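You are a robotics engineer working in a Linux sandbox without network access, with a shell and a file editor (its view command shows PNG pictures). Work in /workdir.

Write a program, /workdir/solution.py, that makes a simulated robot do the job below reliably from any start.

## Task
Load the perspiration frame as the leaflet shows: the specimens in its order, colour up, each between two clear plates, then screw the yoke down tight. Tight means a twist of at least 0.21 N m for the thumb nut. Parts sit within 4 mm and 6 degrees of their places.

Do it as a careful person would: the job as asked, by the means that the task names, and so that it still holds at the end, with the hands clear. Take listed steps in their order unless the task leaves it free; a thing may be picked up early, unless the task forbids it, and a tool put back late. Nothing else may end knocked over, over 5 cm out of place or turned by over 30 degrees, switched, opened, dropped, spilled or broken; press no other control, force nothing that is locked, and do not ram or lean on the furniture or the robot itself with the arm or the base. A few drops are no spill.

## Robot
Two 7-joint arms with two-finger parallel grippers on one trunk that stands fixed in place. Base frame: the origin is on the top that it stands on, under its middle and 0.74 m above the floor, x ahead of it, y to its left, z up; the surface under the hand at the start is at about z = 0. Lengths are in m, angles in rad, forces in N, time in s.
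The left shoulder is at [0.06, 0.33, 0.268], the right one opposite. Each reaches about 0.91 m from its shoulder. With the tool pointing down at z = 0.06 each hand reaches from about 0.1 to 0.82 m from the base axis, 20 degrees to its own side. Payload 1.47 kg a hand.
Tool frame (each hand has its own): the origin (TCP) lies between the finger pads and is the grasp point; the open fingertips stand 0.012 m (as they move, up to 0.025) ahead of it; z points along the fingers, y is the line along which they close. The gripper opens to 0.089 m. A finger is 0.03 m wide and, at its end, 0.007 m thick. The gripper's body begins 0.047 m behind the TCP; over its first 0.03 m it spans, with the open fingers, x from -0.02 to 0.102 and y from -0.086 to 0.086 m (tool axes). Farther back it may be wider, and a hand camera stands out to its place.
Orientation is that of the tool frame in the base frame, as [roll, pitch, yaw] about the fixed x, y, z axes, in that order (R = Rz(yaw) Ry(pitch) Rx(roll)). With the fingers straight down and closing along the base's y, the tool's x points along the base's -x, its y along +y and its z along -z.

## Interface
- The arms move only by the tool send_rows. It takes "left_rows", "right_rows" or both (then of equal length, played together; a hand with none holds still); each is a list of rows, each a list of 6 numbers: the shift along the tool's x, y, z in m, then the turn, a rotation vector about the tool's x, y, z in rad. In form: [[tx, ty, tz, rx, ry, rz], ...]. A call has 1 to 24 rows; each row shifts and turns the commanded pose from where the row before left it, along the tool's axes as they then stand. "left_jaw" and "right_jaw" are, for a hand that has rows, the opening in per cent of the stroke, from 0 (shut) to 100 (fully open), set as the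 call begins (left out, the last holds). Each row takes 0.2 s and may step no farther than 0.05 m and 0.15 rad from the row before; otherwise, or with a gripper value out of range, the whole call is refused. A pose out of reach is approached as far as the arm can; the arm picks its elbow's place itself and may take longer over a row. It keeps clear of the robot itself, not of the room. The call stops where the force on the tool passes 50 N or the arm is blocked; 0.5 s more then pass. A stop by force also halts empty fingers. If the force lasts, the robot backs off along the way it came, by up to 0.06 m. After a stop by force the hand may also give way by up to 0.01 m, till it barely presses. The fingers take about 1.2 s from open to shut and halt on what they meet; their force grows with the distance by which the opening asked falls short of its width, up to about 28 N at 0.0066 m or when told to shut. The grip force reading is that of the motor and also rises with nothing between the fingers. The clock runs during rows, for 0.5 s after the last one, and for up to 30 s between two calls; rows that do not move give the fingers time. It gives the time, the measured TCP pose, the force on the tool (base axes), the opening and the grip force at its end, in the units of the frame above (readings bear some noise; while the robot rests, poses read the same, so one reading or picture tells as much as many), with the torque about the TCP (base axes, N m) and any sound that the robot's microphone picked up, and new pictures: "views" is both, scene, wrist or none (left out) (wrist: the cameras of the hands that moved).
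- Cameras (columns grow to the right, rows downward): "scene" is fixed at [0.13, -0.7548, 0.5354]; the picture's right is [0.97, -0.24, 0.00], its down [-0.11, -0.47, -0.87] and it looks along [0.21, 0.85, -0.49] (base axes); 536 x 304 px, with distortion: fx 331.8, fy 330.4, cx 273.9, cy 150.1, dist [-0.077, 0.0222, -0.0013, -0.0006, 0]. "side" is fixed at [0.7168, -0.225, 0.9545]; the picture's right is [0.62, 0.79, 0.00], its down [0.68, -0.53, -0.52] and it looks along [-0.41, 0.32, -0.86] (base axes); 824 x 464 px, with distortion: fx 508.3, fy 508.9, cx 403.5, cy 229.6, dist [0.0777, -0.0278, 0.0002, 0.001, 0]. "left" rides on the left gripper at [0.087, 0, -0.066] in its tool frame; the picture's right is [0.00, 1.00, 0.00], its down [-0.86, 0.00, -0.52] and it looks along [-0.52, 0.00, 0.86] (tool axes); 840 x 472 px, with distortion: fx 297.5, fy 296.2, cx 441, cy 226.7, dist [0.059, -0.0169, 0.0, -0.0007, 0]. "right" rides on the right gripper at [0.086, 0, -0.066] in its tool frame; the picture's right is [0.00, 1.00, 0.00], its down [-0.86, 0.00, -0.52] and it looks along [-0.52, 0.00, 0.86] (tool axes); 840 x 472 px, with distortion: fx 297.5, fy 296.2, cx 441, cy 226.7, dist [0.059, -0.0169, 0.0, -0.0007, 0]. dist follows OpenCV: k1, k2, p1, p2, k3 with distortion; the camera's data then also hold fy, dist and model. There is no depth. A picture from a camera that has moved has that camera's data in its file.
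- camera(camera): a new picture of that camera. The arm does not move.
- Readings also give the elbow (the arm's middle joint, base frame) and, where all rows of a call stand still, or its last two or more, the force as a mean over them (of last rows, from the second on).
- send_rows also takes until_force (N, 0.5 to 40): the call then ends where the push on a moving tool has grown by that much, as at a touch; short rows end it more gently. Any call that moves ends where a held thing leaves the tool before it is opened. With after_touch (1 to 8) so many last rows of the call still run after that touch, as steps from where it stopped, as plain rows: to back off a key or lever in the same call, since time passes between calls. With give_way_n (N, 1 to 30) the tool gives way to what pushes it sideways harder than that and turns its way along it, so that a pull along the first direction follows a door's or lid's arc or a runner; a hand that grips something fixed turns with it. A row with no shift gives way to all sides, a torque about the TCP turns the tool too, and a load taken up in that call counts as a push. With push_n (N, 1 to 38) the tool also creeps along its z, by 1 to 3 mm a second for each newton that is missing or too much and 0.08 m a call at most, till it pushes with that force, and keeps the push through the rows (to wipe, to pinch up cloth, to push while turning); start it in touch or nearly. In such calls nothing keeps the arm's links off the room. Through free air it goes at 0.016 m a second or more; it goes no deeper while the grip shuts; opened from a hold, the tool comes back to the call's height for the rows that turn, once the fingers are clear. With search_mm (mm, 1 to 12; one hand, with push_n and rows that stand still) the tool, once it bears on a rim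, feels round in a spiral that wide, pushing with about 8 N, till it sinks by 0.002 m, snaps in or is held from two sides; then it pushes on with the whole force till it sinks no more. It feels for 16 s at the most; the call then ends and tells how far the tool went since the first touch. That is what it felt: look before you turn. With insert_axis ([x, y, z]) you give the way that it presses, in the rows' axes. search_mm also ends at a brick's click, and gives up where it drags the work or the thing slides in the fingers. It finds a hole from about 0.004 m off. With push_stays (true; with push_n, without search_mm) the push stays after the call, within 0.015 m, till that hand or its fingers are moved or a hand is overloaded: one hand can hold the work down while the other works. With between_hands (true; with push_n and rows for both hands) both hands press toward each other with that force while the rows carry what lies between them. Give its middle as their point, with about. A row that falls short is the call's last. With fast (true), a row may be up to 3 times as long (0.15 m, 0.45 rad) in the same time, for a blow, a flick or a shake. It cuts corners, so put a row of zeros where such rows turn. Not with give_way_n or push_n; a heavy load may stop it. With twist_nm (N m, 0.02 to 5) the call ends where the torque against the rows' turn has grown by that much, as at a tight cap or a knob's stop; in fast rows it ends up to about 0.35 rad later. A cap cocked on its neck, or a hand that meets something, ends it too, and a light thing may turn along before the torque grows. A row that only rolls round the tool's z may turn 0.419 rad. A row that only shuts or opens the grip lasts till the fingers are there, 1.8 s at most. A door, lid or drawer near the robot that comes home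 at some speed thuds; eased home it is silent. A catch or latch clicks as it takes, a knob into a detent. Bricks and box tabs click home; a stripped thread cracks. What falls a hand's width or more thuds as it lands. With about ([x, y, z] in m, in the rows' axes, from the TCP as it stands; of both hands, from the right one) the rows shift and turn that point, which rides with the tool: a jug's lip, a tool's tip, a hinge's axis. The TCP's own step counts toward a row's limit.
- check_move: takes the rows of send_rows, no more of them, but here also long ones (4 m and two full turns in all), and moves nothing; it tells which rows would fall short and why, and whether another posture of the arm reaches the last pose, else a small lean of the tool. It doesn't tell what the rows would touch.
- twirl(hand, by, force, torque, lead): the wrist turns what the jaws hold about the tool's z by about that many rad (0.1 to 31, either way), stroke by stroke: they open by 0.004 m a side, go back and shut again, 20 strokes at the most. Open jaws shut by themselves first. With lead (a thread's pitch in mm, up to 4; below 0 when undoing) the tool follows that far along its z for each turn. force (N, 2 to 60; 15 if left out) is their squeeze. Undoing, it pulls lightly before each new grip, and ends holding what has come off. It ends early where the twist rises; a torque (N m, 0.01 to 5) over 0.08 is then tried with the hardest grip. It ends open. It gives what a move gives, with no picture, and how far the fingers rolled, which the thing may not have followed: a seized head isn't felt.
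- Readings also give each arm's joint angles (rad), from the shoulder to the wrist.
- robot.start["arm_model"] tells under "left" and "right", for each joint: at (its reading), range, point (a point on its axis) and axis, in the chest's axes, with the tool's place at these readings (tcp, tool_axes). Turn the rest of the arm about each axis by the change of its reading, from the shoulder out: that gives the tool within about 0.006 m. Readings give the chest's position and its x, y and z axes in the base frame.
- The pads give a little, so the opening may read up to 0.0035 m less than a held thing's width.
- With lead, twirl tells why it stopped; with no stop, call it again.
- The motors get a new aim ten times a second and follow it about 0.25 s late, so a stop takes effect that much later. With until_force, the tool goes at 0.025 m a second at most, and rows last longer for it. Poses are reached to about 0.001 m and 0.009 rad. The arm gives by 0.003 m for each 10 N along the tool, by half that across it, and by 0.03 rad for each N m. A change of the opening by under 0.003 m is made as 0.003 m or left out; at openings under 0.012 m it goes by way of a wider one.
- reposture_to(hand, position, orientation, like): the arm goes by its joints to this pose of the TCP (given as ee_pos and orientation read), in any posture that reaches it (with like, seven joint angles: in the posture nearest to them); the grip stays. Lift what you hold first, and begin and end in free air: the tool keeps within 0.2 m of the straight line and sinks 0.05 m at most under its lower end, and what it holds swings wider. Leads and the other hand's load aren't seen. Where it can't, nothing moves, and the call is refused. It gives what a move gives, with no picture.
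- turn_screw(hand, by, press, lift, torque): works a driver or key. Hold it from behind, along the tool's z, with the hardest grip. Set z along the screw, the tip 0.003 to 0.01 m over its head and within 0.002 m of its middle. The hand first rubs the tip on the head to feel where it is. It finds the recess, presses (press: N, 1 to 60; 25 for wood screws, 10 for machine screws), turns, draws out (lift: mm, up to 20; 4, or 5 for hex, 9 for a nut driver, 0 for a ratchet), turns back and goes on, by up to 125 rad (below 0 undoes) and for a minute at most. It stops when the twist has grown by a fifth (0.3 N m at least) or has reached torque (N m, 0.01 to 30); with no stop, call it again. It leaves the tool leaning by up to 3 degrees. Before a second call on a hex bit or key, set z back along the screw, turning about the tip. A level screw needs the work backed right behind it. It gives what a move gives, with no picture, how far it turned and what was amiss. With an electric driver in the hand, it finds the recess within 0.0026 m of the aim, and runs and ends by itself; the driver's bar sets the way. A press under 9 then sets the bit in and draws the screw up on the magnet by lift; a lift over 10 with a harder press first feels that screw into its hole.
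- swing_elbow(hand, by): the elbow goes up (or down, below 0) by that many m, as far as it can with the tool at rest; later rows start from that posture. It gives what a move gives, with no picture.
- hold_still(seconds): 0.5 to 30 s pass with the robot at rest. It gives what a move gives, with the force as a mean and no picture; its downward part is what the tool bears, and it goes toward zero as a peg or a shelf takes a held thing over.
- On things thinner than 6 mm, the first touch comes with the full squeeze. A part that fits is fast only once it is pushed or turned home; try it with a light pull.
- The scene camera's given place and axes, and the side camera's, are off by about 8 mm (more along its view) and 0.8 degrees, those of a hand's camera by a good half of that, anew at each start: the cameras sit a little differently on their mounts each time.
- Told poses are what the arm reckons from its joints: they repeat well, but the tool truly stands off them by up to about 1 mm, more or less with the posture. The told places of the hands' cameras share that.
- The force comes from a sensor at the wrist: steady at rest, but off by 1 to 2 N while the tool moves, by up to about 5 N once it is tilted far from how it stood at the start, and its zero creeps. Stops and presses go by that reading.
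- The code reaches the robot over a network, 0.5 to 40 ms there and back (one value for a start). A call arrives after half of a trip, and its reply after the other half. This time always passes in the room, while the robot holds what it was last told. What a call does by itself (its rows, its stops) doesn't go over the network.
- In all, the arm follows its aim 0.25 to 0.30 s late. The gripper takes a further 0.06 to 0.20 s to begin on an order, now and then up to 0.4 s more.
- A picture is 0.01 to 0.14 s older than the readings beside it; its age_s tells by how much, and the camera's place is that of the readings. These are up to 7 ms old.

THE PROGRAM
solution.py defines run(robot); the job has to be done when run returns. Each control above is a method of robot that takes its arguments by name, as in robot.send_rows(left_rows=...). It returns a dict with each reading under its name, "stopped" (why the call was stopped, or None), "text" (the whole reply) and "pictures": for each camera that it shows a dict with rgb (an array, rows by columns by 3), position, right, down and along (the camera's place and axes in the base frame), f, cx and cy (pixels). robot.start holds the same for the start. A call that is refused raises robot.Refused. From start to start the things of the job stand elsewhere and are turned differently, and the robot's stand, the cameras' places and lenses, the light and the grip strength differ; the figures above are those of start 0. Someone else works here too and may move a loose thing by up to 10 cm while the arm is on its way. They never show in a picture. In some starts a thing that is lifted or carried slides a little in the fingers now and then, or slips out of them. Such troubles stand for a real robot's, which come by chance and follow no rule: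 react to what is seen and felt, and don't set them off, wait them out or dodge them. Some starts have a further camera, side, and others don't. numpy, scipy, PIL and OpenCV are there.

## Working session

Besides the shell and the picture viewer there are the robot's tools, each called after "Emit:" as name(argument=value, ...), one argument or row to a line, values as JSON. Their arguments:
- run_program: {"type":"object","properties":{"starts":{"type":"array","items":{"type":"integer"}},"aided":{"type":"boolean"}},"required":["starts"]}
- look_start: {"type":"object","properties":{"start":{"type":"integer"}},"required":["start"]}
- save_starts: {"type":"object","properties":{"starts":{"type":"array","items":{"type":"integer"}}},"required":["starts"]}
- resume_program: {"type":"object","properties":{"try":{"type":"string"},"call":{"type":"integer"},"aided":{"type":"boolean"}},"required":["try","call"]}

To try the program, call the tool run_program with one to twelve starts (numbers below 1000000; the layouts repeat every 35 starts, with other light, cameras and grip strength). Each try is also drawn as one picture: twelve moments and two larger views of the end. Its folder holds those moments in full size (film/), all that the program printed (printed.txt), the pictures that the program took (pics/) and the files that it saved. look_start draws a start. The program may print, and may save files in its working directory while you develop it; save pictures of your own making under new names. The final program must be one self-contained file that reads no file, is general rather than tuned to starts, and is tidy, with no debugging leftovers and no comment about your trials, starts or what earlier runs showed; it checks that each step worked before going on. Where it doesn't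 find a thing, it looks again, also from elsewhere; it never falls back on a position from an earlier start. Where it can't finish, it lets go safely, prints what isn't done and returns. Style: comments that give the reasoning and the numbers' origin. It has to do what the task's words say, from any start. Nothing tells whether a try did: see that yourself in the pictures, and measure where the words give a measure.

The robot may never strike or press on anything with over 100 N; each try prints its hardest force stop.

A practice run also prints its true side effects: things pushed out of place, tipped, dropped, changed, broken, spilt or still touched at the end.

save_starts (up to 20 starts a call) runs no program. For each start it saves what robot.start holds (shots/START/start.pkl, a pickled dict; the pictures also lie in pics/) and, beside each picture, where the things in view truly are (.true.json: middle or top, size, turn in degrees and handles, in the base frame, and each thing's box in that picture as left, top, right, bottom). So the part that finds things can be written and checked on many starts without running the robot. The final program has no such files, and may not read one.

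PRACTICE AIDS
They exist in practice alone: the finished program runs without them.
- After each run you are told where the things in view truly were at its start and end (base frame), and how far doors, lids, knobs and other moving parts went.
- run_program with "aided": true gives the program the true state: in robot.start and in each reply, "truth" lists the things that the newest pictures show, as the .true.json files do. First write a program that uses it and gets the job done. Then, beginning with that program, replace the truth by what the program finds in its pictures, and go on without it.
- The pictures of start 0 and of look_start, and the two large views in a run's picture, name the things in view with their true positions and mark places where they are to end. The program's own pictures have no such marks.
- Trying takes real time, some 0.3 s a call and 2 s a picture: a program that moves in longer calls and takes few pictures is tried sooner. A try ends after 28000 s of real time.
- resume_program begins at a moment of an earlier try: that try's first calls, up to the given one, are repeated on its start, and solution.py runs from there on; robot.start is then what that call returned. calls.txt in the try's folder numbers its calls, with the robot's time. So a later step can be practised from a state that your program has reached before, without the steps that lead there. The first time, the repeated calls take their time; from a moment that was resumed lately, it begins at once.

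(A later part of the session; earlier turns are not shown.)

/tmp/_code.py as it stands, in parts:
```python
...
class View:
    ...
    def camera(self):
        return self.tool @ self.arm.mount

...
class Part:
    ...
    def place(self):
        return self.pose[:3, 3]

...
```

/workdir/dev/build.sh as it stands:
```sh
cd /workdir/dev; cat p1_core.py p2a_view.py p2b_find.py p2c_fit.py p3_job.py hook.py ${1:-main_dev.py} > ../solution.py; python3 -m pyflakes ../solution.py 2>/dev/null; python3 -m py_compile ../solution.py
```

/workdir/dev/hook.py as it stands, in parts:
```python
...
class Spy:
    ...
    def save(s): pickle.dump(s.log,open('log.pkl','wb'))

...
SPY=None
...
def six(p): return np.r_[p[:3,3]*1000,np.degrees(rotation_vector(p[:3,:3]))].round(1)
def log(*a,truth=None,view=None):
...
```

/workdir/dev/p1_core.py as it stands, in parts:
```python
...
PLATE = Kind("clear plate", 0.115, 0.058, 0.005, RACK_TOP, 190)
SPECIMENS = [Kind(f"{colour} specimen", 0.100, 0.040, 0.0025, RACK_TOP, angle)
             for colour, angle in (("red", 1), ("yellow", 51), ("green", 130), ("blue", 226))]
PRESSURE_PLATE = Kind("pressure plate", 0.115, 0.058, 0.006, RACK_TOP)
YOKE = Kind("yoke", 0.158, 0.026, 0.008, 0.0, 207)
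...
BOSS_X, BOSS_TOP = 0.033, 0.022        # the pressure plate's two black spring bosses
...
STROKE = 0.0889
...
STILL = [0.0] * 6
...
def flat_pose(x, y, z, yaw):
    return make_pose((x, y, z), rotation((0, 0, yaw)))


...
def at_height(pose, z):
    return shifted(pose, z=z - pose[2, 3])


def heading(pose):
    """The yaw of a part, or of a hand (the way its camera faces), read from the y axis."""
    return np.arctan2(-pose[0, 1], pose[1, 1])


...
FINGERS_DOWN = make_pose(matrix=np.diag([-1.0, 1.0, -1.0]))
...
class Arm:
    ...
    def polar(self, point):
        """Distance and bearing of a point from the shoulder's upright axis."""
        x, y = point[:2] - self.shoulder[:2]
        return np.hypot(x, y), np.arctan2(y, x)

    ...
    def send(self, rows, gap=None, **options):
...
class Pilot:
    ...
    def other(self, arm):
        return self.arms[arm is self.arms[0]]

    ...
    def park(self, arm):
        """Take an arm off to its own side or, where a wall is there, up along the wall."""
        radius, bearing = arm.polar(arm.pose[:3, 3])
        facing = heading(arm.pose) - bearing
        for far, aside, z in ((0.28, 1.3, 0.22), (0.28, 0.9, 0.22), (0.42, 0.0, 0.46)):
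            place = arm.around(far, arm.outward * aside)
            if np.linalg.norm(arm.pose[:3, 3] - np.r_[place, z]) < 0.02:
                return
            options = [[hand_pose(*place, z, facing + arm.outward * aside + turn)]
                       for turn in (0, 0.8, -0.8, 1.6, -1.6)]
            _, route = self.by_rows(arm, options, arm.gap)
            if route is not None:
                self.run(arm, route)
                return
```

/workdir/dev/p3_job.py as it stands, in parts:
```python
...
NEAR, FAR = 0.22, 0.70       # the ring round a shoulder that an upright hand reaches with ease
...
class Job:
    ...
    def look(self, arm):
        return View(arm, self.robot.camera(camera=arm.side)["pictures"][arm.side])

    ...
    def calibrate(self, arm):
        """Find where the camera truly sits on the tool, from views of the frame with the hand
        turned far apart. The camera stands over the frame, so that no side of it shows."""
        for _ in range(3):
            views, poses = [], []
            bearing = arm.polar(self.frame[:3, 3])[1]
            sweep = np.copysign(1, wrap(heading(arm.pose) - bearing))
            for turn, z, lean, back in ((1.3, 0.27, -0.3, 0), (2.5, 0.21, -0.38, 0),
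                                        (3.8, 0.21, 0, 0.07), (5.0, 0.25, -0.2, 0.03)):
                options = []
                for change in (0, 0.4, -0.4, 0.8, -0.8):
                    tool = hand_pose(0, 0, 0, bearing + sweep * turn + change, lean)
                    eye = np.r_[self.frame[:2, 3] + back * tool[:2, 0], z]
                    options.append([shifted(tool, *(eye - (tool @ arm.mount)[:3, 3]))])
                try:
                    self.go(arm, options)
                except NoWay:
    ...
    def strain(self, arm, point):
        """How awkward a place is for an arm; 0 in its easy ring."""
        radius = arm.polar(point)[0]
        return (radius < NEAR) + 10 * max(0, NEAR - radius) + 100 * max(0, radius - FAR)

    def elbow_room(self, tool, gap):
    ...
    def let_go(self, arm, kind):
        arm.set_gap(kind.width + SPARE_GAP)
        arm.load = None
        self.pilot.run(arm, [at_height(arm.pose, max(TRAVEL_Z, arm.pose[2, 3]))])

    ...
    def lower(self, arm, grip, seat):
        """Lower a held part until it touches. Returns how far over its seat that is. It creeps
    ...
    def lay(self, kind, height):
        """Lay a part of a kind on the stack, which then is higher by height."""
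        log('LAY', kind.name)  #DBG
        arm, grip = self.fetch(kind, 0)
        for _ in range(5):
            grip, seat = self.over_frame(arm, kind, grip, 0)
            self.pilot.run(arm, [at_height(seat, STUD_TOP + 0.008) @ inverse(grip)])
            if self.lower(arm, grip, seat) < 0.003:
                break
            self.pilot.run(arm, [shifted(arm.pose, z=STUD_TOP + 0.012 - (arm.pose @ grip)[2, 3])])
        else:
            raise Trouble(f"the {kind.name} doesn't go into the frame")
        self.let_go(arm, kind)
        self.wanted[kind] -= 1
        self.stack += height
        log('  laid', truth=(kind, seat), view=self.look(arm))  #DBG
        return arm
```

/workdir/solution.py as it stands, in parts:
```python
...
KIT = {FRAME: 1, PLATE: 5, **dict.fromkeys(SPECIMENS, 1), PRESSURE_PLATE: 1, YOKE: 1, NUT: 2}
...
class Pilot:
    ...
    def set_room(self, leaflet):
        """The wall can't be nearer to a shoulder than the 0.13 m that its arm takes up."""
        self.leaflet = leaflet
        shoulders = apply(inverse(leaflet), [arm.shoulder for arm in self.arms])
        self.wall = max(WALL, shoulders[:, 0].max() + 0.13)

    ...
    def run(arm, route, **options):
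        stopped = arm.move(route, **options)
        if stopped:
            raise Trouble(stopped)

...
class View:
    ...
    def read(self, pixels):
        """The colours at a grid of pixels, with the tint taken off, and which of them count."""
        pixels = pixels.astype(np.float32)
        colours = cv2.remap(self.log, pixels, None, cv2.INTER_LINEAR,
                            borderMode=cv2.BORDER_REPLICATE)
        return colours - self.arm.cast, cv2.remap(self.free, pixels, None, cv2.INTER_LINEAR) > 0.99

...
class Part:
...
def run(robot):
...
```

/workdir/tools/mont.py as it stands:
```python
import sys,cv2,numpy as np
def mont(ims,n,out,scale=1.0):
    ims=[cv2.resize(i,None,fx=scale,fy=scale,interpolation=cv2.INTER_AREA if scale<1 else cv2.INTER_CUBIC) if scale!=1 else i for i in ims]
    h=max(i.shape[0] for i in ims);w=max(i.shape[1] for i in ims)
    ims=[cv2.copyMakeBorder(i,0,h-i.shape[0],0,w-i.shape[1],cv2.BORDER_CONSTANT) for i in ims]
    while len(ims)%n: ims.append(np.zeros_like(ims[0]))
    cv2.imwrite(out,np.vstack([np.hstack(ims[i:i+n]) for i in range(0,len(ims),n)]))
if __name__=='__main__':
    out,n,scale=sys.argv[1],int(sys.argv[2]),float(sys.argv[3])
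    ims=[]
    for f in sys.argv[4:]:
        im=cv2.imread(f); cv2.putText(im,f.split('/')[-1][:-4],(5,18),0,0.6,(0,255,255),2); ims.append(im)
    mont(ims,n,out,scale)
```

View /tmp/m.png

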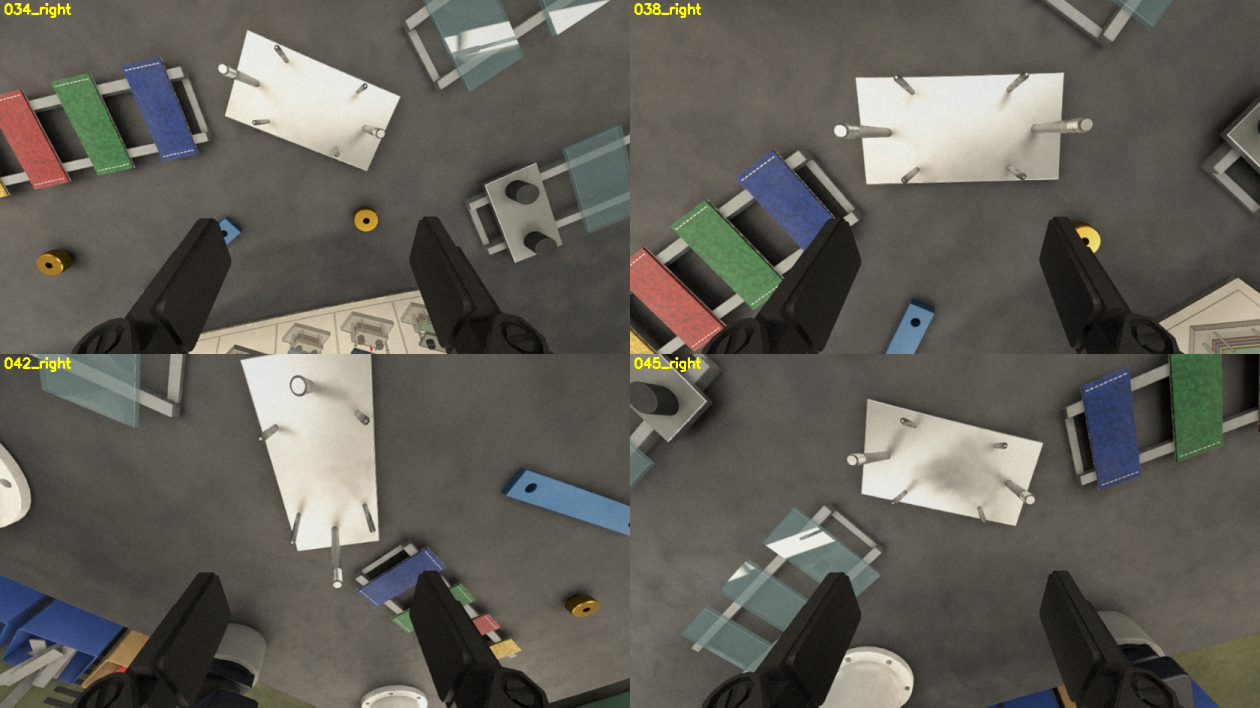

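```bash
cd /workdir; python3 - <<'E'
import re
p='dev/p3_job.py'; s=open(p).read()
s=s.replace("(3.8, 0.21, 0, 0.07)","(3.8, 0.23, -0.1, 0.07)")
s=s.replace("if self.lower(arm, grip, seat) < 0.003:","if self.lower(arm, grip, seat) < 0.004:")
s=s.replace("""        log('  laid', truth=(kind, seat), view=self.look(arm))  #DBG
""","""        log('  laid', truth=(kind, seat), view=self.look(arm)); dump(self)  #DBG
""")
open(p,'w').write(s)
E
cat >> dev/hook.py <<'E'

STATES={}
def dump(job):
    names=lambda k:k.name
    st={k:v for k,v in SPY.start.items() if k not in('truth','text')}
    st['pictures']={c:{k:v for k,v in p.items() if k!='rgb'} for c,p in st['pictures'].items()}
    STATES[SPY.n]=dict(start=st,wanted={k.name:v for k,v in job.wanted.items()},parts=[(p.kind.name,p.pose,p.score) for p in job.parts],
        attrs={k:v for k,v in vars(job).items() if isinstance(v,(float,int,np.ndarray))},leaflet=job.pilot.leaflet,readings=dict(SPY.state),
        arms=[(a.mount,a.calibrated,a.cast) for a in job.pilot.arms])
    pickle.dump(STATES,open('states.pkl','wb'))
def restore(robot,S):
    K={k.name:k for k in KIT}; now=dict(robot.start); spy=Spy(robot); spy.start=S['start']; job=Job(spy)
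    job.pilot.arms[0].readings.update(S['readings']); job.pilot.arms[0].readings.update(now)
    spy.state.update(S['readings'])
    job.wanted={K[k]:v for k,v in S['wanted'].items()}; job.parts=[Part(K[k],p,s) for k,p,s in S['parts']]
    vars(job).update(S['attrs']); job.pilot.set_room(S['leaflet'])
    for a,(m,c,t) in zip(job.pilot.arms,S['arms']): a.mount,a.calibrated,a.cast=m,c,t
    return spy,job
E
cat > dev/resume.py <<'E'
# usage: resume.py run_dir call main_file  -> builds solution.py with the state embedded
import sys,pickle,base64,zlib,subprocess
d,n,main=sys.argv[1],int(sys.argv[2]),sys.argv[3]
S=pickle.load(open(d+'/states.pkl','rb')); print(list(S)); S=S[n]
open('/workdir/dev/_resume.py','w').write("\nimport base64,zlib\nSAVED=pickle.loads(zlib.decompress(base64.b64decode(%r)))\n"%base64.b64encode(zlib.compress(pickle.dumps(S)))+open('/workdir/dev/'+main).read())
subprocess.run(['sh','/workdir/dev/build.sh','_resume.py'])
E
sh dev/build.sh; cat runs/011_start0/calls.txt | sed -n 1,12p
```

```text
1 1.4 s send_rows
2 3.0 s reposture_to
3 3.0 s camera
4 5.5 s reposture_to
5 5.5 s camera
6 8.1 s reposture_to
7 8.1 s camera
8 10.7 s reposture_to
9 10.7 s camera
10 12.3 s send_rows
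11 14.9 s reposture_to
12 14.9 s camera
```

Emit:
run_program(
  starts=[0],
  aided=true,
)

```text
start 0: the program crashed; ended at 350 s after 215 calls; force stops 0; side effects: none; picture: runs/012_start0/film.png
truly, at the start (base frame, m): frame base middle [0.297, 0.099, 0.045], turned -125.0 degrees; acrylic plate middle [0.26, 0.269, 0.015], turned 20.0 degrees; webbing specimen middle [0.263, -0.204, 0.013], turned -1.0 degrees; acrylic plate middle [0.228, 0.354, 0.015], turned 20.0 degrees; webbing specimen middle [0.266, -0.058, 0.013], turned -1.0 degrees; acrylic plate middle [0.197, 0.438, 0.015], turned 20.0 degrees; webbing specimen middle [0.262, -0.277, 0.013], turned -1.0 degrees; acrylic plate middle [0.459, 0.398, 0.015], turned 13.0 degrees; webbing specimen middle [0.265, -0.131, 0.013], turned -1.0 degrees; acrylic plate middle [0.438, 0.485, 0.015], turned 13.0 degrees; pressure plate middle [0.479, 0.31, 0.023], turned 13.0 degrees; yoke bar middle [0.449, -0.105, 0.004], turned -62.0 degrees; thumb nut middle [0.404, -0.258, 0.008], turned 9.0 degrees; thumb nut middle [0.443, 0.128, 0.008], turned -60.0 degrees; plate rest middle [0.459, 0.398, 0.006], turned -77.0 degrees; plate rest middle [0.264, -0.168, 0.006], turned -91.0 degrees
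truly, at the end (base frame, m): frame base middle [0.297, 0.099, 0.045], turned -125.0 degrees; acrylic plate middle [0.298, 0.099, 0.017], turned 55.0 degrees; webbing specimen middle [0.298, 0.098, 0.02], turned 55.0 degrees; acrylic plate middle [0.297, 0.1, 0.024], turned 55.0 degrees; webbing specimen middle [0.297, 0.098, 0.027], turned 55.0 degrees; acrylic plate middle [0.197, 0.438, 0.015], turned 20.0 degrees; webbing specimen middle [0.295, 0.099, 0.035], turned 54.0 degrees; acrylic plate middle [0.297, 0.099, 0.031], turned -125.0 degrees; webbing specimen middle [0.265, -0.131, 0.013], turned -1.0 degrees; acrylic plate middle [0.302, 0.096, 0.051], turned -125.0 degrees; pressure plate middle [0.479, 0.31, 0.023], turned 13.0 degrees; yoke bar middle [0.449, -0.105, 0.004], turned -62.0 degrees; thumb nut middle [0.404, -0.258, 0.008], turned 9.0 degrees; thumb nut middle [0.443, 0.128, 0.008], turned -60.0 degrees; plate rest middle [0.228, 0.354, 0.006], turned -70.0 degrees; plate rest middle [0.264, -0.168, 0.006], turned -91.0 degrees
he arm reaches the last pose)
  [186] check: left hand would fall short: row 1, 2, 3, 4, 5, 6, 7, 8 (row 1: the arm would meet the other arm; short by 0.007 m and 0.0 rad; another posture of the arm reaches the last pose)
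  [187] check: left hand would fall short: row 1, 2, 3, 4, 5, 6, 7, 8 (row 1: the arm would meet the other arm; short by 0.007 m and 0.0 rad; another posture of the arm reaches the last pose)
  [188] check: left hand would fall short: row 1, 2, 3, 4, 5, 6, 7, 8 (row 1: the arm would meet the other arm; short by 0.007 m and 0.0 rad; another posture of the arm reaches the last pose)
[193]   aim 0.88 [ 0.4 -0.  -0.7  0.3 -0.6 -0.1] frame 0.97 [-0.3 -0.3 -0.2] | true [-0.6 -0.2] foot 0.5 yaw 0.5 tilt 0
  [200] touch z=58.1 [-0.1, 0.3, 0.4] [-0.03, 0.06, 0.03] stopped in row 7 (left
  [201] touch z=58.2 [0.4, 0.6, 0.6] [-0.08, 0.14, 0.02] stopped in row 3 (left
[201]   lowered [-0.1 -0.1  0.9 -0.1  0.2 -0.2] [0.4 0.6 0.6] [-0.08, 0.14, 0.02]
[204]   laid | true [-0.8 -0. ] foot 0.0 yaw -0.4 tilt 0
[204] LAY clear plate
[207]   size clear plate 0.94 [ 4.1 -7.3 -1.7  0.   0.2  1.7] | true [ 1.2 -0.2] foot 1.7 yaw 0.0 tilt 0
[209]   size clear plate 0.83 [-0.6  0.3 -0.8 -0.2 -0.2  0.1] | true [ 1.8 -0.5] foot 0.8 yaw -0.0 tilt 0
[211]   low [-0.9  0.2 -0.5  0.4  0.2  0. ]
  [215] send_rows stopped: stopped in row 22 (left hand): the held thing left the tool; the commanded pose is now the measured one
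real 236.3815495967865
Traceback (most recent call last):
  File "solution.py", line 1390, in run
    for k in order: job.lay(PLATE,0.005); job.lay(k,0.0025)
                    ~~~~~~~^^^^^^^^^^^^^
  File "solution.py", line 1313, in lay
    grip, seat = self.over_frame(arm, kind, grip, 0)
                 ~~~~~~~~~~~~~~~^^^^^^^^^^^^^^^^^^^^
  File "solution.py", line 1298, in over_frame
    index = self.go(arm, options)
  File "solution.py", line 1159, in go
    return self.pilot.go(arm, options, gap)
           ~~~~~~~~~~~~~^^^^^^^^^^^^^^^^^^^
  File "solution.py", line 521, in go
    self.run(arm, route, gap=gap)
    ~~~~~~~~^^^^^^^^^^^^^^^^^^^^^
  File "solution.py", line 505, in run
    raise Trouble(stopped)
<run_path>.Trouble: stopped in row 22 (left hand): the held thing left the tool; the commanded pose is now the measured one
```

```bash
cd /workdir; cut -c1-190 runs/012_start0/printed.txt | sed -n 4,100p | grep -v touch
```

```text
[24] LAY clear plate
[27]   calib 0.9166666666666666 [293.9  91.9   2.8  -0.2  -0.3  54.8]
[30]   calib 0.875 [292.5  94.6   2.5  -0.3  -0.1  54.8]
[33]   calib 0.9583333333333334 [294.3 104.7   2.2   0.3   0.   54.6]
[36]   calib 0.9375 [301.7 103.8   2.4   0.5  -0.4  54.8]
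[36] calibrated right 0.3808871924143121 [ 4.3  1.1  2.9 -0.   0.5  0.3] [297.4  98.6   0.    0.    0.   54.6]
[39]   size clear plate 0.92 [-13.2  -0.6  -2.1   0.1   0.3  -2.1] | true [ 1.  -0.6] foot 2.1 yaw -0.4 tilt 0
[41]   size clear plate 0.85 [ 0.1 -0.3 -0.9  0.  -0.2 -0.1] | true [ 0.9 -0.3] foot 0.9 yaw -0.3 tilt 0
[43]   low [-0.3 -0.2  0.4  0.3  0.   0. ]
[48]   aim 0.78 [-0.9  0.2 -0.5 -0.  -0.5  0.2] frame 1.0 [ 0.  -0.2  0.1] | true [0.3 0. ] foot 0.2 yaw 0.1 tilt 0
[56]   lowered [-0.1  0.1  0.9  0.  -0.1  0.1] [-0.2 -0.3  0.5] [0.03, 0.01, 0.01]
[59]   laid | true [0.1 0.6] foot 0.0 yaw 0.3 tilt 0
[59] LAY red specimen
[62]   size red specimen 1.0 [-4.2  7.9  0.7 -0.   0.1 -1.3] | true [-0.5 -0.4] foot -0.7 yaw 0.3 tilt 0
[64]   size red specimen 0.98 [ 0.5 -0.   0.5  0.1  0.2  0.1] | true [-1.  -0.3] foot -0.5 yaw 0.2 tilt 0
[66]   low [ 0.2 -0.4 -0.   0.1 -0.  -0. ]
[71]   aim 0.73 [ 0.6 -0.1 -1.  -0.   1.3 -0.3] frame 0.97 [ 0.2  0.1 -0.2] | true [0.4 0.2] foot 0.3 yaw 0.2 tilt 0
[79]   lowered [ 0.8  0.2  0.8 -0.   0.1  0.2] [-0.4 -0.5  0.7] [0.03, -0.03, 0.01]
[82]   laid | true [ 1.  -0.1] foot 0.0 yaw 0.4 tilt 0
[82] LAY clear plate
[85]   size clear plate 0.94 [-6.3 11.8 -2.1 -0.1  0.4 -2. ] | true [0.8 0.3] foot 2.1 yaw -0.5 tilt 0
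[87]   size clear plate 0.88 [ 0.2  0.1 -0.8 -0.1 -0.2 -0.2] | true [0.7 0.2] foot 0.8 yaw -0.3 tilt 0
[89]   low [-0.2  0.2  0.8 -0.  -0.2  0.2]
[94]   aim 0.85 [-0.9  0.1 -0.7  0.1 -0.3 -0.1] frame 1.0 [0.2 0.2 0.2] | true [0.4 0.4] foot 0.4 yaw -0.4 tilt 0
[102]   lowered [-0.3 -0.6  0.   0.   0.2  0.4] [-0.4 -0.3  0.9] [-0.03, -0.02, 0.02]
[105]   laid | true [ 0.3 -0.5] foot -0.5 yaw 0.2 tilt 0
[105] LAY blue specimen
[108]   size blue specimen 1.0 [-5.9  6.6  1.2  0.2  0.1 -1.2] | true [-0.8 -0.4] foot -1.2 yaw 0.2 tilt 0
[110]   size blue specimen 1.0 [ 0.2 -0.3  0.5 -0.1  0.2  0. ] | true [-1.  -0.1] foot -0.5 yaw 0.1 tilt 0
[112]   low [ 0.2 -0.2 -0.4  0.  -0.3  0.1]
[117]   aim 0.72 [ 0.9  0.  -1.2  0.1  1.6  0. ] frame 0.93 [-0.4 -0.1 -0.2] | true [-0.5 -0.1] foot 0.6 yaw 0.3 tilt 0
[125]   lowered [ 0.6  0.  -0.   0.1  0.3  0. ] [-0.4 -0.6  1.1] [0.02, -0.03, 0.0]
[128]   laid | true [0.8 0.1] foot -0.5 yaw 0.4 tilt 0
[128] LAY clear plate
[134]   calib 0.9375 [293.  106.   -5.7   0.3  -0.2  54.5]
[137]   calib 0.9583333333333334 [290.9 103.2  -5.9   0.4  -0.2  54.4]
[140]   calib 0.8541666666666666 [289.5  95.5  -6.7  -0.4  -0.5  54.4]
[143]   calib 0.9375 [304.1  94.6  -5.8  -0.3  -0.6  54.6]
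[143] calibrated left 0.3857420401650741 [-5.8  0.3 -6.1 -0.2 -0.5 -0.2] [297.2  99.    0.    0.    0.   54.5]
[146]   size clear plate 0.9 [-9.3 -3.2 -2.4 -0.3 -0.3 -1.9] | true [ 0.1 -0.5] foot 2.4 yaw -0.1 tilt 0
[148]   size clear plate 0.88 [ 0.8 -0.  -1.3  0.2  0.2  0.1] | true [-0.7 -0.4] foot 1.3 yaw -0.2 tilt 0
[150]   low [-0.4  0.2  0.1  0.1 -0.  -0.1]
[155]   aim 0.93 [-1.3  0.1 -0.5 -0.2 -0.  -0.1] frame 1.0 [ 0.2 -0.2  0.1] | true [0.4 0.7] foot 0.6 yaw 0.5 tilt 1
[163]   lowered [ 0.   0.4 -0.9 -0.1  0.1 -0. ] [0.6 0.9 0.7] [-0.11, 0.14, -0.01]
[166]   laid | true [ 0.3 -0.3] foot 0.0 yaw 0.3 tilt 0
[166] LAY yellow specimen
  [167] check: left hand would fall short: row 8, 9, 10, 11, 12 (row 8: the arm would meet the other arm; short by 0.08 m and 0.0 rad; another posture of the arm reaches the last pose)
  [168] check: left hand would fall short: row 8, 9, 10, 11, 12 (row 8: the arm would meet the other arm; short by 0.08 m and 0.0 rad; another posture of the arm reaches the last pose)
[172]   size yellow specimen 1.0 [-6.9 -5.2  0.4 -0.   0.2 -1.3] | true [ 0.1 -0.6] foot -0.4 yaw 0.3 tilt 0
[174]   size yellow specimen 1.0 [ 0.3  0.5 -0.3  0.   0.2 -0. ] | true [-0.2 -1. ] foot 0.3 yaw 0.3 tilt 0
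[176]   low [-0.  -0.   0.3  0.2  0.2 -0. ]
  [179] check: left hand would fall short: row 1 (row 1: the arm would meet the other arm; short by 0.007 m and 0.0 rad; another posture of the arm reaches the last pose)
  [180] check: left hand would fall short: row 1, 2 (row 1: the arm would meet the other arm; short by 0.007 m and 0.0 rad; another posture of the arm reaches the last pose)
  [181] check: left hand would fall short: row 1, 2 (row 1: the arm would meet the other arm; short by 0.007 m and 0.0 rad; another posture of the arm reaches the last pose)
  [182] check: left hand would fall short: row 1, 2, 3 (row 1: the arm would meet the other arm; short by 0.007 m and 0.0 rad; another posture of the arm reaches the last pose)
[182]   reposture left [ 0.77 -0.72 -0.    2.65  0.    1.22 -1.42]
  [183] check: left hand would fall short: row 1, 2, 3, 4, 5, 6, 7, 8 (row 1: the arm would meet the other arm; short by 0.007 m and 0.0 rad; another posture of the arm reaches the last pose
  [184] check: left hand would fall short: row 1, 2, 3, 4, 5, 6, 7, 8 (row 1: the arm would meet the other arm; short by 0.007 m and 0.0 rad; another posture of the arm reaches the last pose
  [185] check: left hand would fall short: row 1 (row 1: the arm would meet the other arm; short by 0.007 m and 0.0 rad; another posture of the arm reaches the last pose)
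  [186] check: left hand would fall short: row 1, 2, 3, 4, 5, 6, 7, 8 (row 1: the arm would meet the other arm; short by 0.007 m and 0.0 rad; another posture of the arm reaches the last pose
  [187] check: left hand would fall short: row 1, 2, 3, 4, 5, 6, 7, 8 (row 1: the arm would meet the other arm; short by 0.007 m and 0.0 rad; another posture of the arm reaches the last pose
  [188] check: left hand would fall short: row 1, 2, 3, 4, 5, 6, 7, 8 (row 1: the arm would meet the other arm; short by 0.007 m and 0.0 rad; another posture of the arm reaches the last pose
[193]   aim 0.88 [ 0.4 -0.  -0.7  0.3 -0.6 -0.1] frame 0.97 [-0.3 -0.3 -0.2] | true [-0.6 -0.2] foot 0.5 yaw 0.5 tilt 0
[201]   lowered [-0.1 -0.1  0.9 -0.1  0.2 -0.2] [0.4 0.6 0.6] [-0.08, 0.14, 0.02]
[204]   laid | true [-0.8 -0. ] foot 0.0 yaw -0.4 tilt 0
[204] LAY clear plate
[207]   size clear plate 0.94 [ 4.1 -7.3 -1.7  0.   0.2  1.7] | true [ 1.2 -0.2] foot 1.7 yaw 0.0 tilt 0
[209]   size clear plate 0.83 [-0.6  0.3 -0.8 -0.2 -0.2  0.1] | true [ 1.8 -0.5] foot 0.8 yaw -0.0 tilt 0
[211]   low [-0.9  0.2 -0.5  0.4  0.2  0. ]
  [215] send_rows stopped: stopped in row 22 (left hand): the held thing left the tool; the commanded pose is now the measured one
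real 236.3815495967865
Traceback (most recent call last):
  File "solution.py", line 1390, in run
    for k in order: job.lay(PLATE,0.005); job.lay(k,0.0025)
                    ~~~~~~~^^^^^^^^^^^^^
  File "solution.py", line 1313, in lay
    grip, seat = self.over_frame(arm, kind, grip, 0)
                 ~~~~~~~~~~~~~~~^^^^^^^^^^^^^^^^^^^^
  File "solution.py", line 1298, in over_frame
    index = self.go(arm, options)
  File "solution.py", line 1159, in go
```

View /workdir/runs/012_start0/film.png

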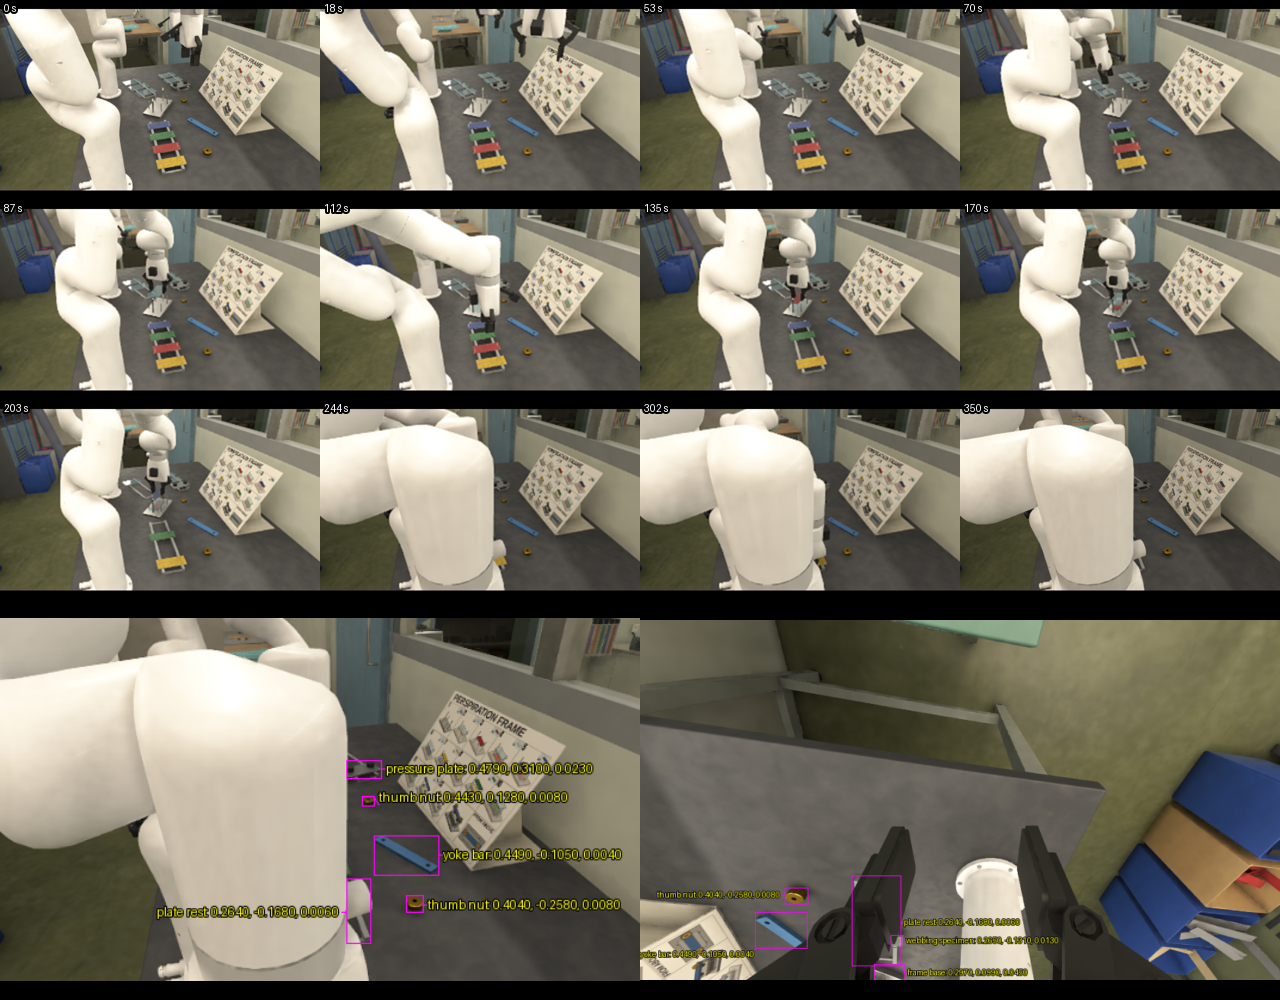

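```bash
cd /workdir; tail -12 runs/012_start0/calls.txt; cat > dev/r1.py <<'E'

def run(robot):
    robot,job=restore(robot,SAVED); L,R=job.pilot.arms
    print(six(L.pose),L.gap,L.force,robot.r.start['text'])
    try:
        L.send([STILL]*3); job.look(L)
        for t in robot.truth: print(t)
        L.load=None
        job.pilot.run(L,[at_height(L.pose,0.16)],gap=STROKE); job.look(L)
        job.pilot.run(L,[flat_pose(*job.frame[:2,3],0.14,heading(L.pose)+1.5)@FINGERS_DOWN]); job.look(L)
        robot.camera(camera='side')
    finally: robot.save()
E
python3 dev/resume.py runs/012_start0 204 r1.py
```

```text
204 329.3 s camera
205 331.3 s check_move
206 336.6 s send_rows
207 336.6 s camera
208 338.3 s send_rows
209 338.3 s camera
210 339.5 s send_rows
211 341.9 s send_rows
212 343.6 s send_rows
213 345.1 s send_rows
214 345.5 s check_move
215 350.2 s send_rows
[59, 82, 105, 128, 166, 204]
```

Emit:
resume_program(
  try="012_start0",
  call=215,
  aided=true,
)

```text
start 0: the program ran to its end; ended at 356 s after 7 calls; force stops 0; side effects: none; picture: runs/013_start0/film.png
truly, at the start (base frame, m): frame base middle [0.297, 0.099, 0.045], turned -125.0 degrees; acrylic plate middle [0.26, 0.269, 0.015], turned 20.0 degrees; webbing specimen middle [0.263, -0.204, 0.013], turned -1.0 degrees; acrylic plate middle [0.228, 0.354, 0.015], turned 20.0 degrees; webbing specimen middle [0.266, -0.058, 0.013], turned -1.0 degrees; acrylic plate middle [0.197, 0.438, 0.015], turned 20.0 degrees; webbing specimen middle [0.262, -0.277, 0.013], turned -1.0 degrees; acrylic plate middle [0.459, 0.398, 0.015], turned 13.0 degrees; webbing specimen middle [0.265, -0.131, 0.013], turned -1.0 degrees; acrylic plate middle [0.438, 0.485, 0.015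], turned 13.0 degrees; pressure plate middle [0.479, 0.31, 0.023], turned 13.0 degrees; yoke bar middle [0.449, -0.105, 0.004], turned -62.0 degrees; thumb nut middle [0.404, -0.258, 0.008], turned 9.0 degrees; thumb nut middle [0.443, 0.128, 0.008], turned -60.0 degrees; plate rest middle [0.459, 0.398, 0.006], turned -77.0 degrees; plate rest middle [0.264, -0.168, 0.006], turned -91.0 degrees
truly, at the end (base frame, m): frame base middle [0.297, 0.099, 0.045], turned -125.0 degrees; acrylic plate middle [0.298, 0.099, 0.017], turned 55.0 degrees; webbing specimen middle [0.298, 0.098, 0.02], turned 55.0 degrees; acrylic plate middle [0.297, 0.1, 0.024], turned 55.0 degrees; webbing specimen middle [0.297, 0.098, 0.027], turned 55.0 degrees; acrylic plate middle [0.197, 0.438, 0.015], turned 20.0 degrees; webbing specimen middle [0.292, 0.102, 0.035], turned 55.0 degrees; acrylic plate middle [0.297, 0.099, 0.031], turned -125.0 degrees; webbing specimen middle [0.265, -0.131, 0.013], turned -1.0 degrees; acrylic plate middle [0.298, 0.099, 0.039], turned -125.0 degrees; pressure plate middle [0.479, 0.31, 0.023], turned 13.0 degrees; yoke bar middle [0.449, -0.105, 0.004], turned -62.0 degrees; thumb nut middle [0.404, -0.258, 0.008], turned 9.0 degrees; thumb nut middle [0.443, 0.128, 0.008], turned -60.0 degrees; plate rest middle [0.228, 0.354, 0.006], turned -70.0 degrees; plate rest middle [0.264, -0.168, 0.006], turned -91.0 degrees
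 of: [1.745, -5.236]
chest position: [0.0001, 0.0001, 0.2681]
chest axes: [[1.0, 0.0, 0.0], [0.0, 1.0, 0.0], [0.0, 0.0, 1.0]]
stopped in row 22 (left hand): the held thing left the tool; the commanded pose is now the measured one
{'name': 'frame base', 'centre': [0.297, 0.099, 0.045], 'size': [0.17, 0.09, 0.09], 'yaw': -125.0, 'tilt': 0, 'foot_top_z': [0.0, 0.09]}
{'name': 'acrylic plate', 'centre': [0.298, 0.099, 0.017], 'size': [0.115, 0.058, 0.005], 'yaw': 55.0, 'tilt': 0, 'foot_top_z': [0.014, 0.019]}
{'name': 'webbing specimen', 'centre': [0.298, 0.098, 0.02], 'size': [0.1, 0.04, 0.002], 'yaw': 55.0, 'tilt': 0, 'foot_top_z': [0.019, 0.021]}
{'name': 'acrylic plate', 'centre': [0.297, 0.1, 0.024], 'size': [0.115, 0.058, 0.005], 'yaw': 55.0, 'tilt': 0, 'foot_top_z': [0.021, 0.026]}
{'name': 'webbing specimen', 'centre': [0.297, 0.098, 0.027], 'size': [0.1, 0.04, 0.002], 'yaw': 55.0, 'tilt': 0, 'foot_top_z': [0.026, 0.029]}
{'name': 'acrylic plate', 'centre': [0.197, 0.438, 0.015], 'size': [0.115, 0.058, 0.005], 'yaw': 20.0, 'tilt': 0, 'foot_top_z': [0.012, 0.017]}
{'name': 'webbing specimen', 'centre': [0.292, 0.102, 0.035], 'size': [0.1, 0.04, 0.002], 'yaw': 55.0, 'tilt': 0, 'foot_top_z': [0.034, 0.036]}
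{'name': 'acrylic plate', 'centre': [0.297, 0.099, 0.031], 'size': [0.115, 0.058, 0.005], 'yaw': -125.0, 'tilt': 0, 'foot_top_z': [0.029, 0.034]}
{'name': 'webbing specimen', 'centre': [0.265, -0.131, 0.013], 'size': [0.1, 0.04, 0.002], 'yaw': -1.0, 'tilt': 0, 'foot_top_z': [0.012, 0.015]}
{'name': 'acrylic plate', 'centre': [0.298, 0.099, 0.039], 'size': [0.115, 0.058, 0.005], 'yaw': -125.0, 'tilt': 0, 'foot_top_z': [0.036, 0.041]}
{'name': 'pressure plate', 'centre': [0.479, 0.31, 0.023], 'size': [0.115, 0.058, 0.022], 'yaw': 13.0, 'tilt': 0, 'foot_top_z': [0.012, 0.034]}
{'name': 'yoke bar', 'centre': [0.449, -0.105, 0.004], 'size': [0.158, 0.026, 0.008], 'yaw': -62.0, 'tilt': 0, 'foot_top_z': [0.0, 0.008]}
{'name': 'thumb nut', 'centre': [0.404, -0.258, 0.008], 'size': [0.03, 0.03, 0.016], 'yaw': 9.0, 'tilt': 0, 'foot_top_z': [0.0, 0.016]}
{'name': 'thumb nut', 'centre': [0.443, 0.128, 0.008], 'size': [0.03, 0.03, 0.016], 'yaw': -60.0, 'tilt': 0, 'foot_top_z': [0.0, 0.016]}
{'name': 'plate rest', 'centre': [0.228, 0.354, 0.006], 'size': [0.28, 0.078, 0.012], 'yaw': -70.0, 'tilt': 0, 'foot_top_z': [0.0, 0.012]}
{'name': 'plate rest', 'centre': [0.264, -0.168, 0.006], 'size': [0.29, 0.078, 0.012], 'yaw': -91.0, 'tilt': 0, 'foot_top_z': [0.0, 0.012]}
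```

```bash
cd /workdir; head -32 runs/013_start0/printed.txt | cut -c1-250; python3 tools/mont.py /tmp/m.png 2 0.75 $(ls runs/013_start0/pics/*.png | tail -4)
```

```text
[ 296.1   99.8  124.8   81.6 -160.2   -0.2] 0.0504 [0.2 0.8 0.2] t: 350.2
left_ee_pos: [0.2961, 0.0998, 0.1248]
left_orientation: [3.138, -0.003, -2.199]
left_ft_force: [0.2, 0.8, 0.2]
left_mean force: [0.49, 0.57, -0.05]
left_torque: [-0.1, 0.02, 0.01]
left_finger_gap: 0.0504
left_finger_force: 0.3
left_joint angles: [0.766, -0.312, 0.003, 2.681, 0.009, 0.775, -1.435]
left_elbow: [0.0312, 0.3568, 0.5628]
right_ee_pos: [0.1354, -0.5998, 0.219]
right_orientation: [-3.14, -0.002, -1.412]
right_ft_force: [-0.4, -0.2, 0.2]
right_mean force: [-0.37, -0.18, 0.18]
right_torque: [0.04, -0.04, 0.01]
right_finger_gap: 0.054
right_finger_force: 0.0
right_joint angles: [-0.812, -0.738, -0.415, 2.641, -0.295, 1.208, 0.391]
right_elbow: [-0.0671, -0.2268, 0.517]
left joints allow a turn about the tool's z of: [1.745, -5.236]
chest position: [0.0001, 0.0001, 0.2681]
chest axes: [[1.0, 0.0, 0.0], [0.0, 1.0, 0.0], [0.0, 0.0, 1.0]]
stopped in row 22 (left hand): the held thing left the tool; the commanded pose is now the measured one
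{'name': 'frame base', 'centre': [0.297, 0.099, 0.045], 'size': [0.17, 0.09, 0.09], 'yaw': -125.0, 'tilt': 0, 'foot_top_z': [0.0, 0.09]}
{'name': 'acrylic plate', 'centre': [0.298, 0.099, 0.017], 'size': [0.115, 0.058, 0.005], 'yaw': 55.0, 'tilt': 0, 'foot_top_z': [0.014, 0.019]}
{'name': 'webbing specimen', 'centre': [0.298, 0.098, 0.02], 'size': [0.1, 0.04, 0.002], 'yaw': 55.0, 'tilt': 0, 'foot_top_z': [0.019, 0.021]}
{'name': 'acrylic plate', 'centre': [0.297, 0.1, 0.024], 'size': [0.115, 0.058, 0.005], 'yaw': 55.0, 'tilt': 0, 'foot_top_z': [0.021, 0.026]}
{'name': 'webbing specimen', 'centre': [0.297, 0.098, 0.027], 'size': [0.1, 0.04, 0.002], 'yaw': 55.0, 'tilt': 0, 'foot_top_z': [0.026, 0.029]}
{'name': 'acrylic plate', 'centre': [0.197, 0.438, 0.015], 'size': [0.115, 0.058, 0.005], 'yaw': 20.0, 'tilt': 0, 'foot_top_z': [0.012, 0.017]}
{'name': 'webbing specimen', 'centre': [0.292, 0.102, 0.035], 'size': [0.1, 0.04, 0.002], 'yaw': 55.0, 'tilt': 0, 'foot_top_z': [0.034, 0.036]}
{'name': 'acrylic plate', 'centre': [0.297, 0.099, 0.031], 'size': [0.115, 0.058, 0.005], 'yaw': -125.0, 'tilt': 0, 'foot_top_z': [0.029, 0.034]}
{'name': 'webbing specimen', 'centre': [0.265, -0.131, 0.013], 'size': [0.1, 0.04, 0.002], 'yaw': -1.0, 'tilt': 0, 'foot_top_z': [0.012, 0.015]}
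```

View /tmp/m.png

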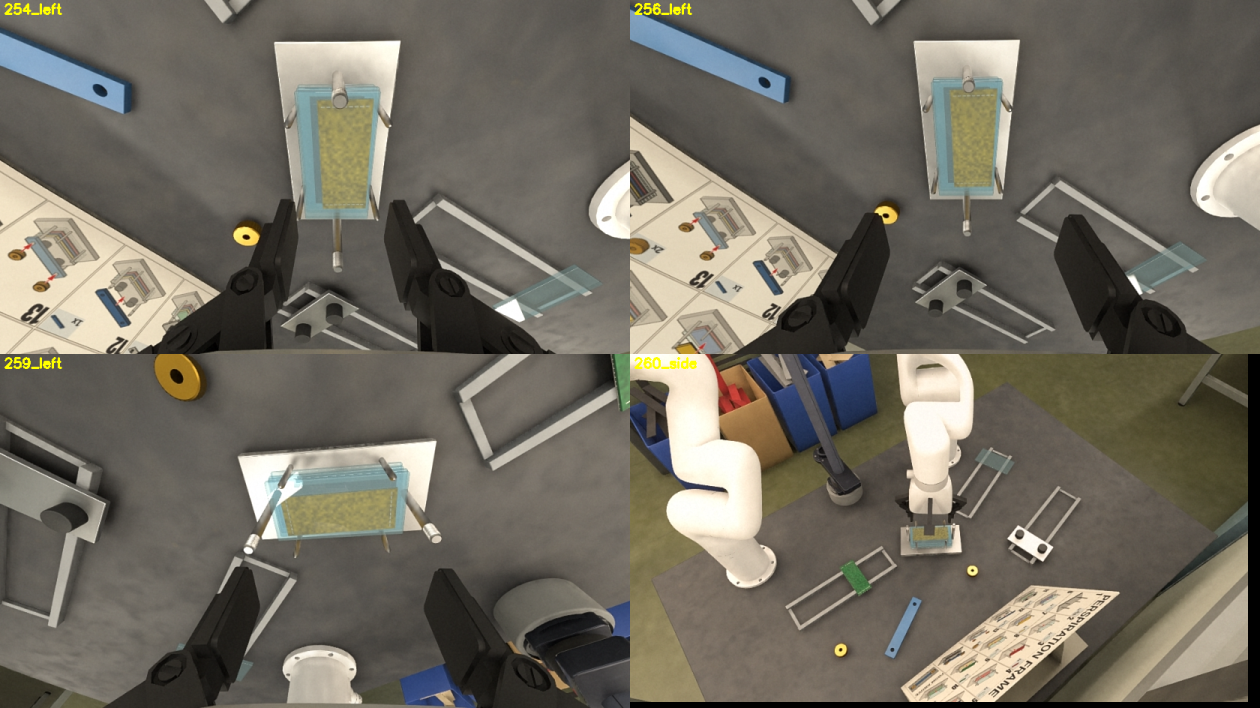

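```bash
cd /workdir; tail -3 runs/013_start0/calls.txt
python3 - <<'E'
p='/workdir/dev/p1_core.py'; s=open(p).read()
s=s.replace("((0.28, 1.3, 0.22), (0.28, 0.9, 0.22), (0.42, 0.0, 0.46))","((0.38, 1.1, 0.24), (0.36, 0.9, 0.24), (0.42, 0.0, 0.46))")
open(p,'w').write(s)
p='/workdir/dev/p3_job.py'; s=open(p).read()
s=s.replace("""        return (radius < NEAR) + 10 * max(0, NEAR - radius) + 100 * max(0, radius - FAR)
""","""        crossing = self.pilot.other(arm).polar(point)[0] < 0.25
        return ((radius < NEAR) + 10 * max(0, NEAR - radius) + 100 * max(0, radius - FAR)
                + 1.5 * crossing)
""")
open(p,'w').write(s)
E
cat > dev/r2.py <<'E'

def run(robot):
    robot,job=restore(robot,SAVED); L,R=job.pilot.arms
    try:
        L.load=None; job.let_go(L,PLATE)
        job.wanted[PLATE]-=1; job.stack+=0.005; job.parts=[p for p in job.parts if not(p.kind is PLATE and p.place[0]>0.3)]
        job.lay(SPECIMENS[2],0.0025); job.lay(PLATE,0.005); job.lay(PRESSURE_PLATE,BOSS_TOP); job.lay(YOKE,0.008)
    finally: robot.save()
E
python3 dev/resume.py runs/012_start0 204 r2.py
```

```text
220 356.0 s send_rows
221 356.0 s camera
222 356.0 s camera
[59, 82, 105, 128, 166, 204]
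```

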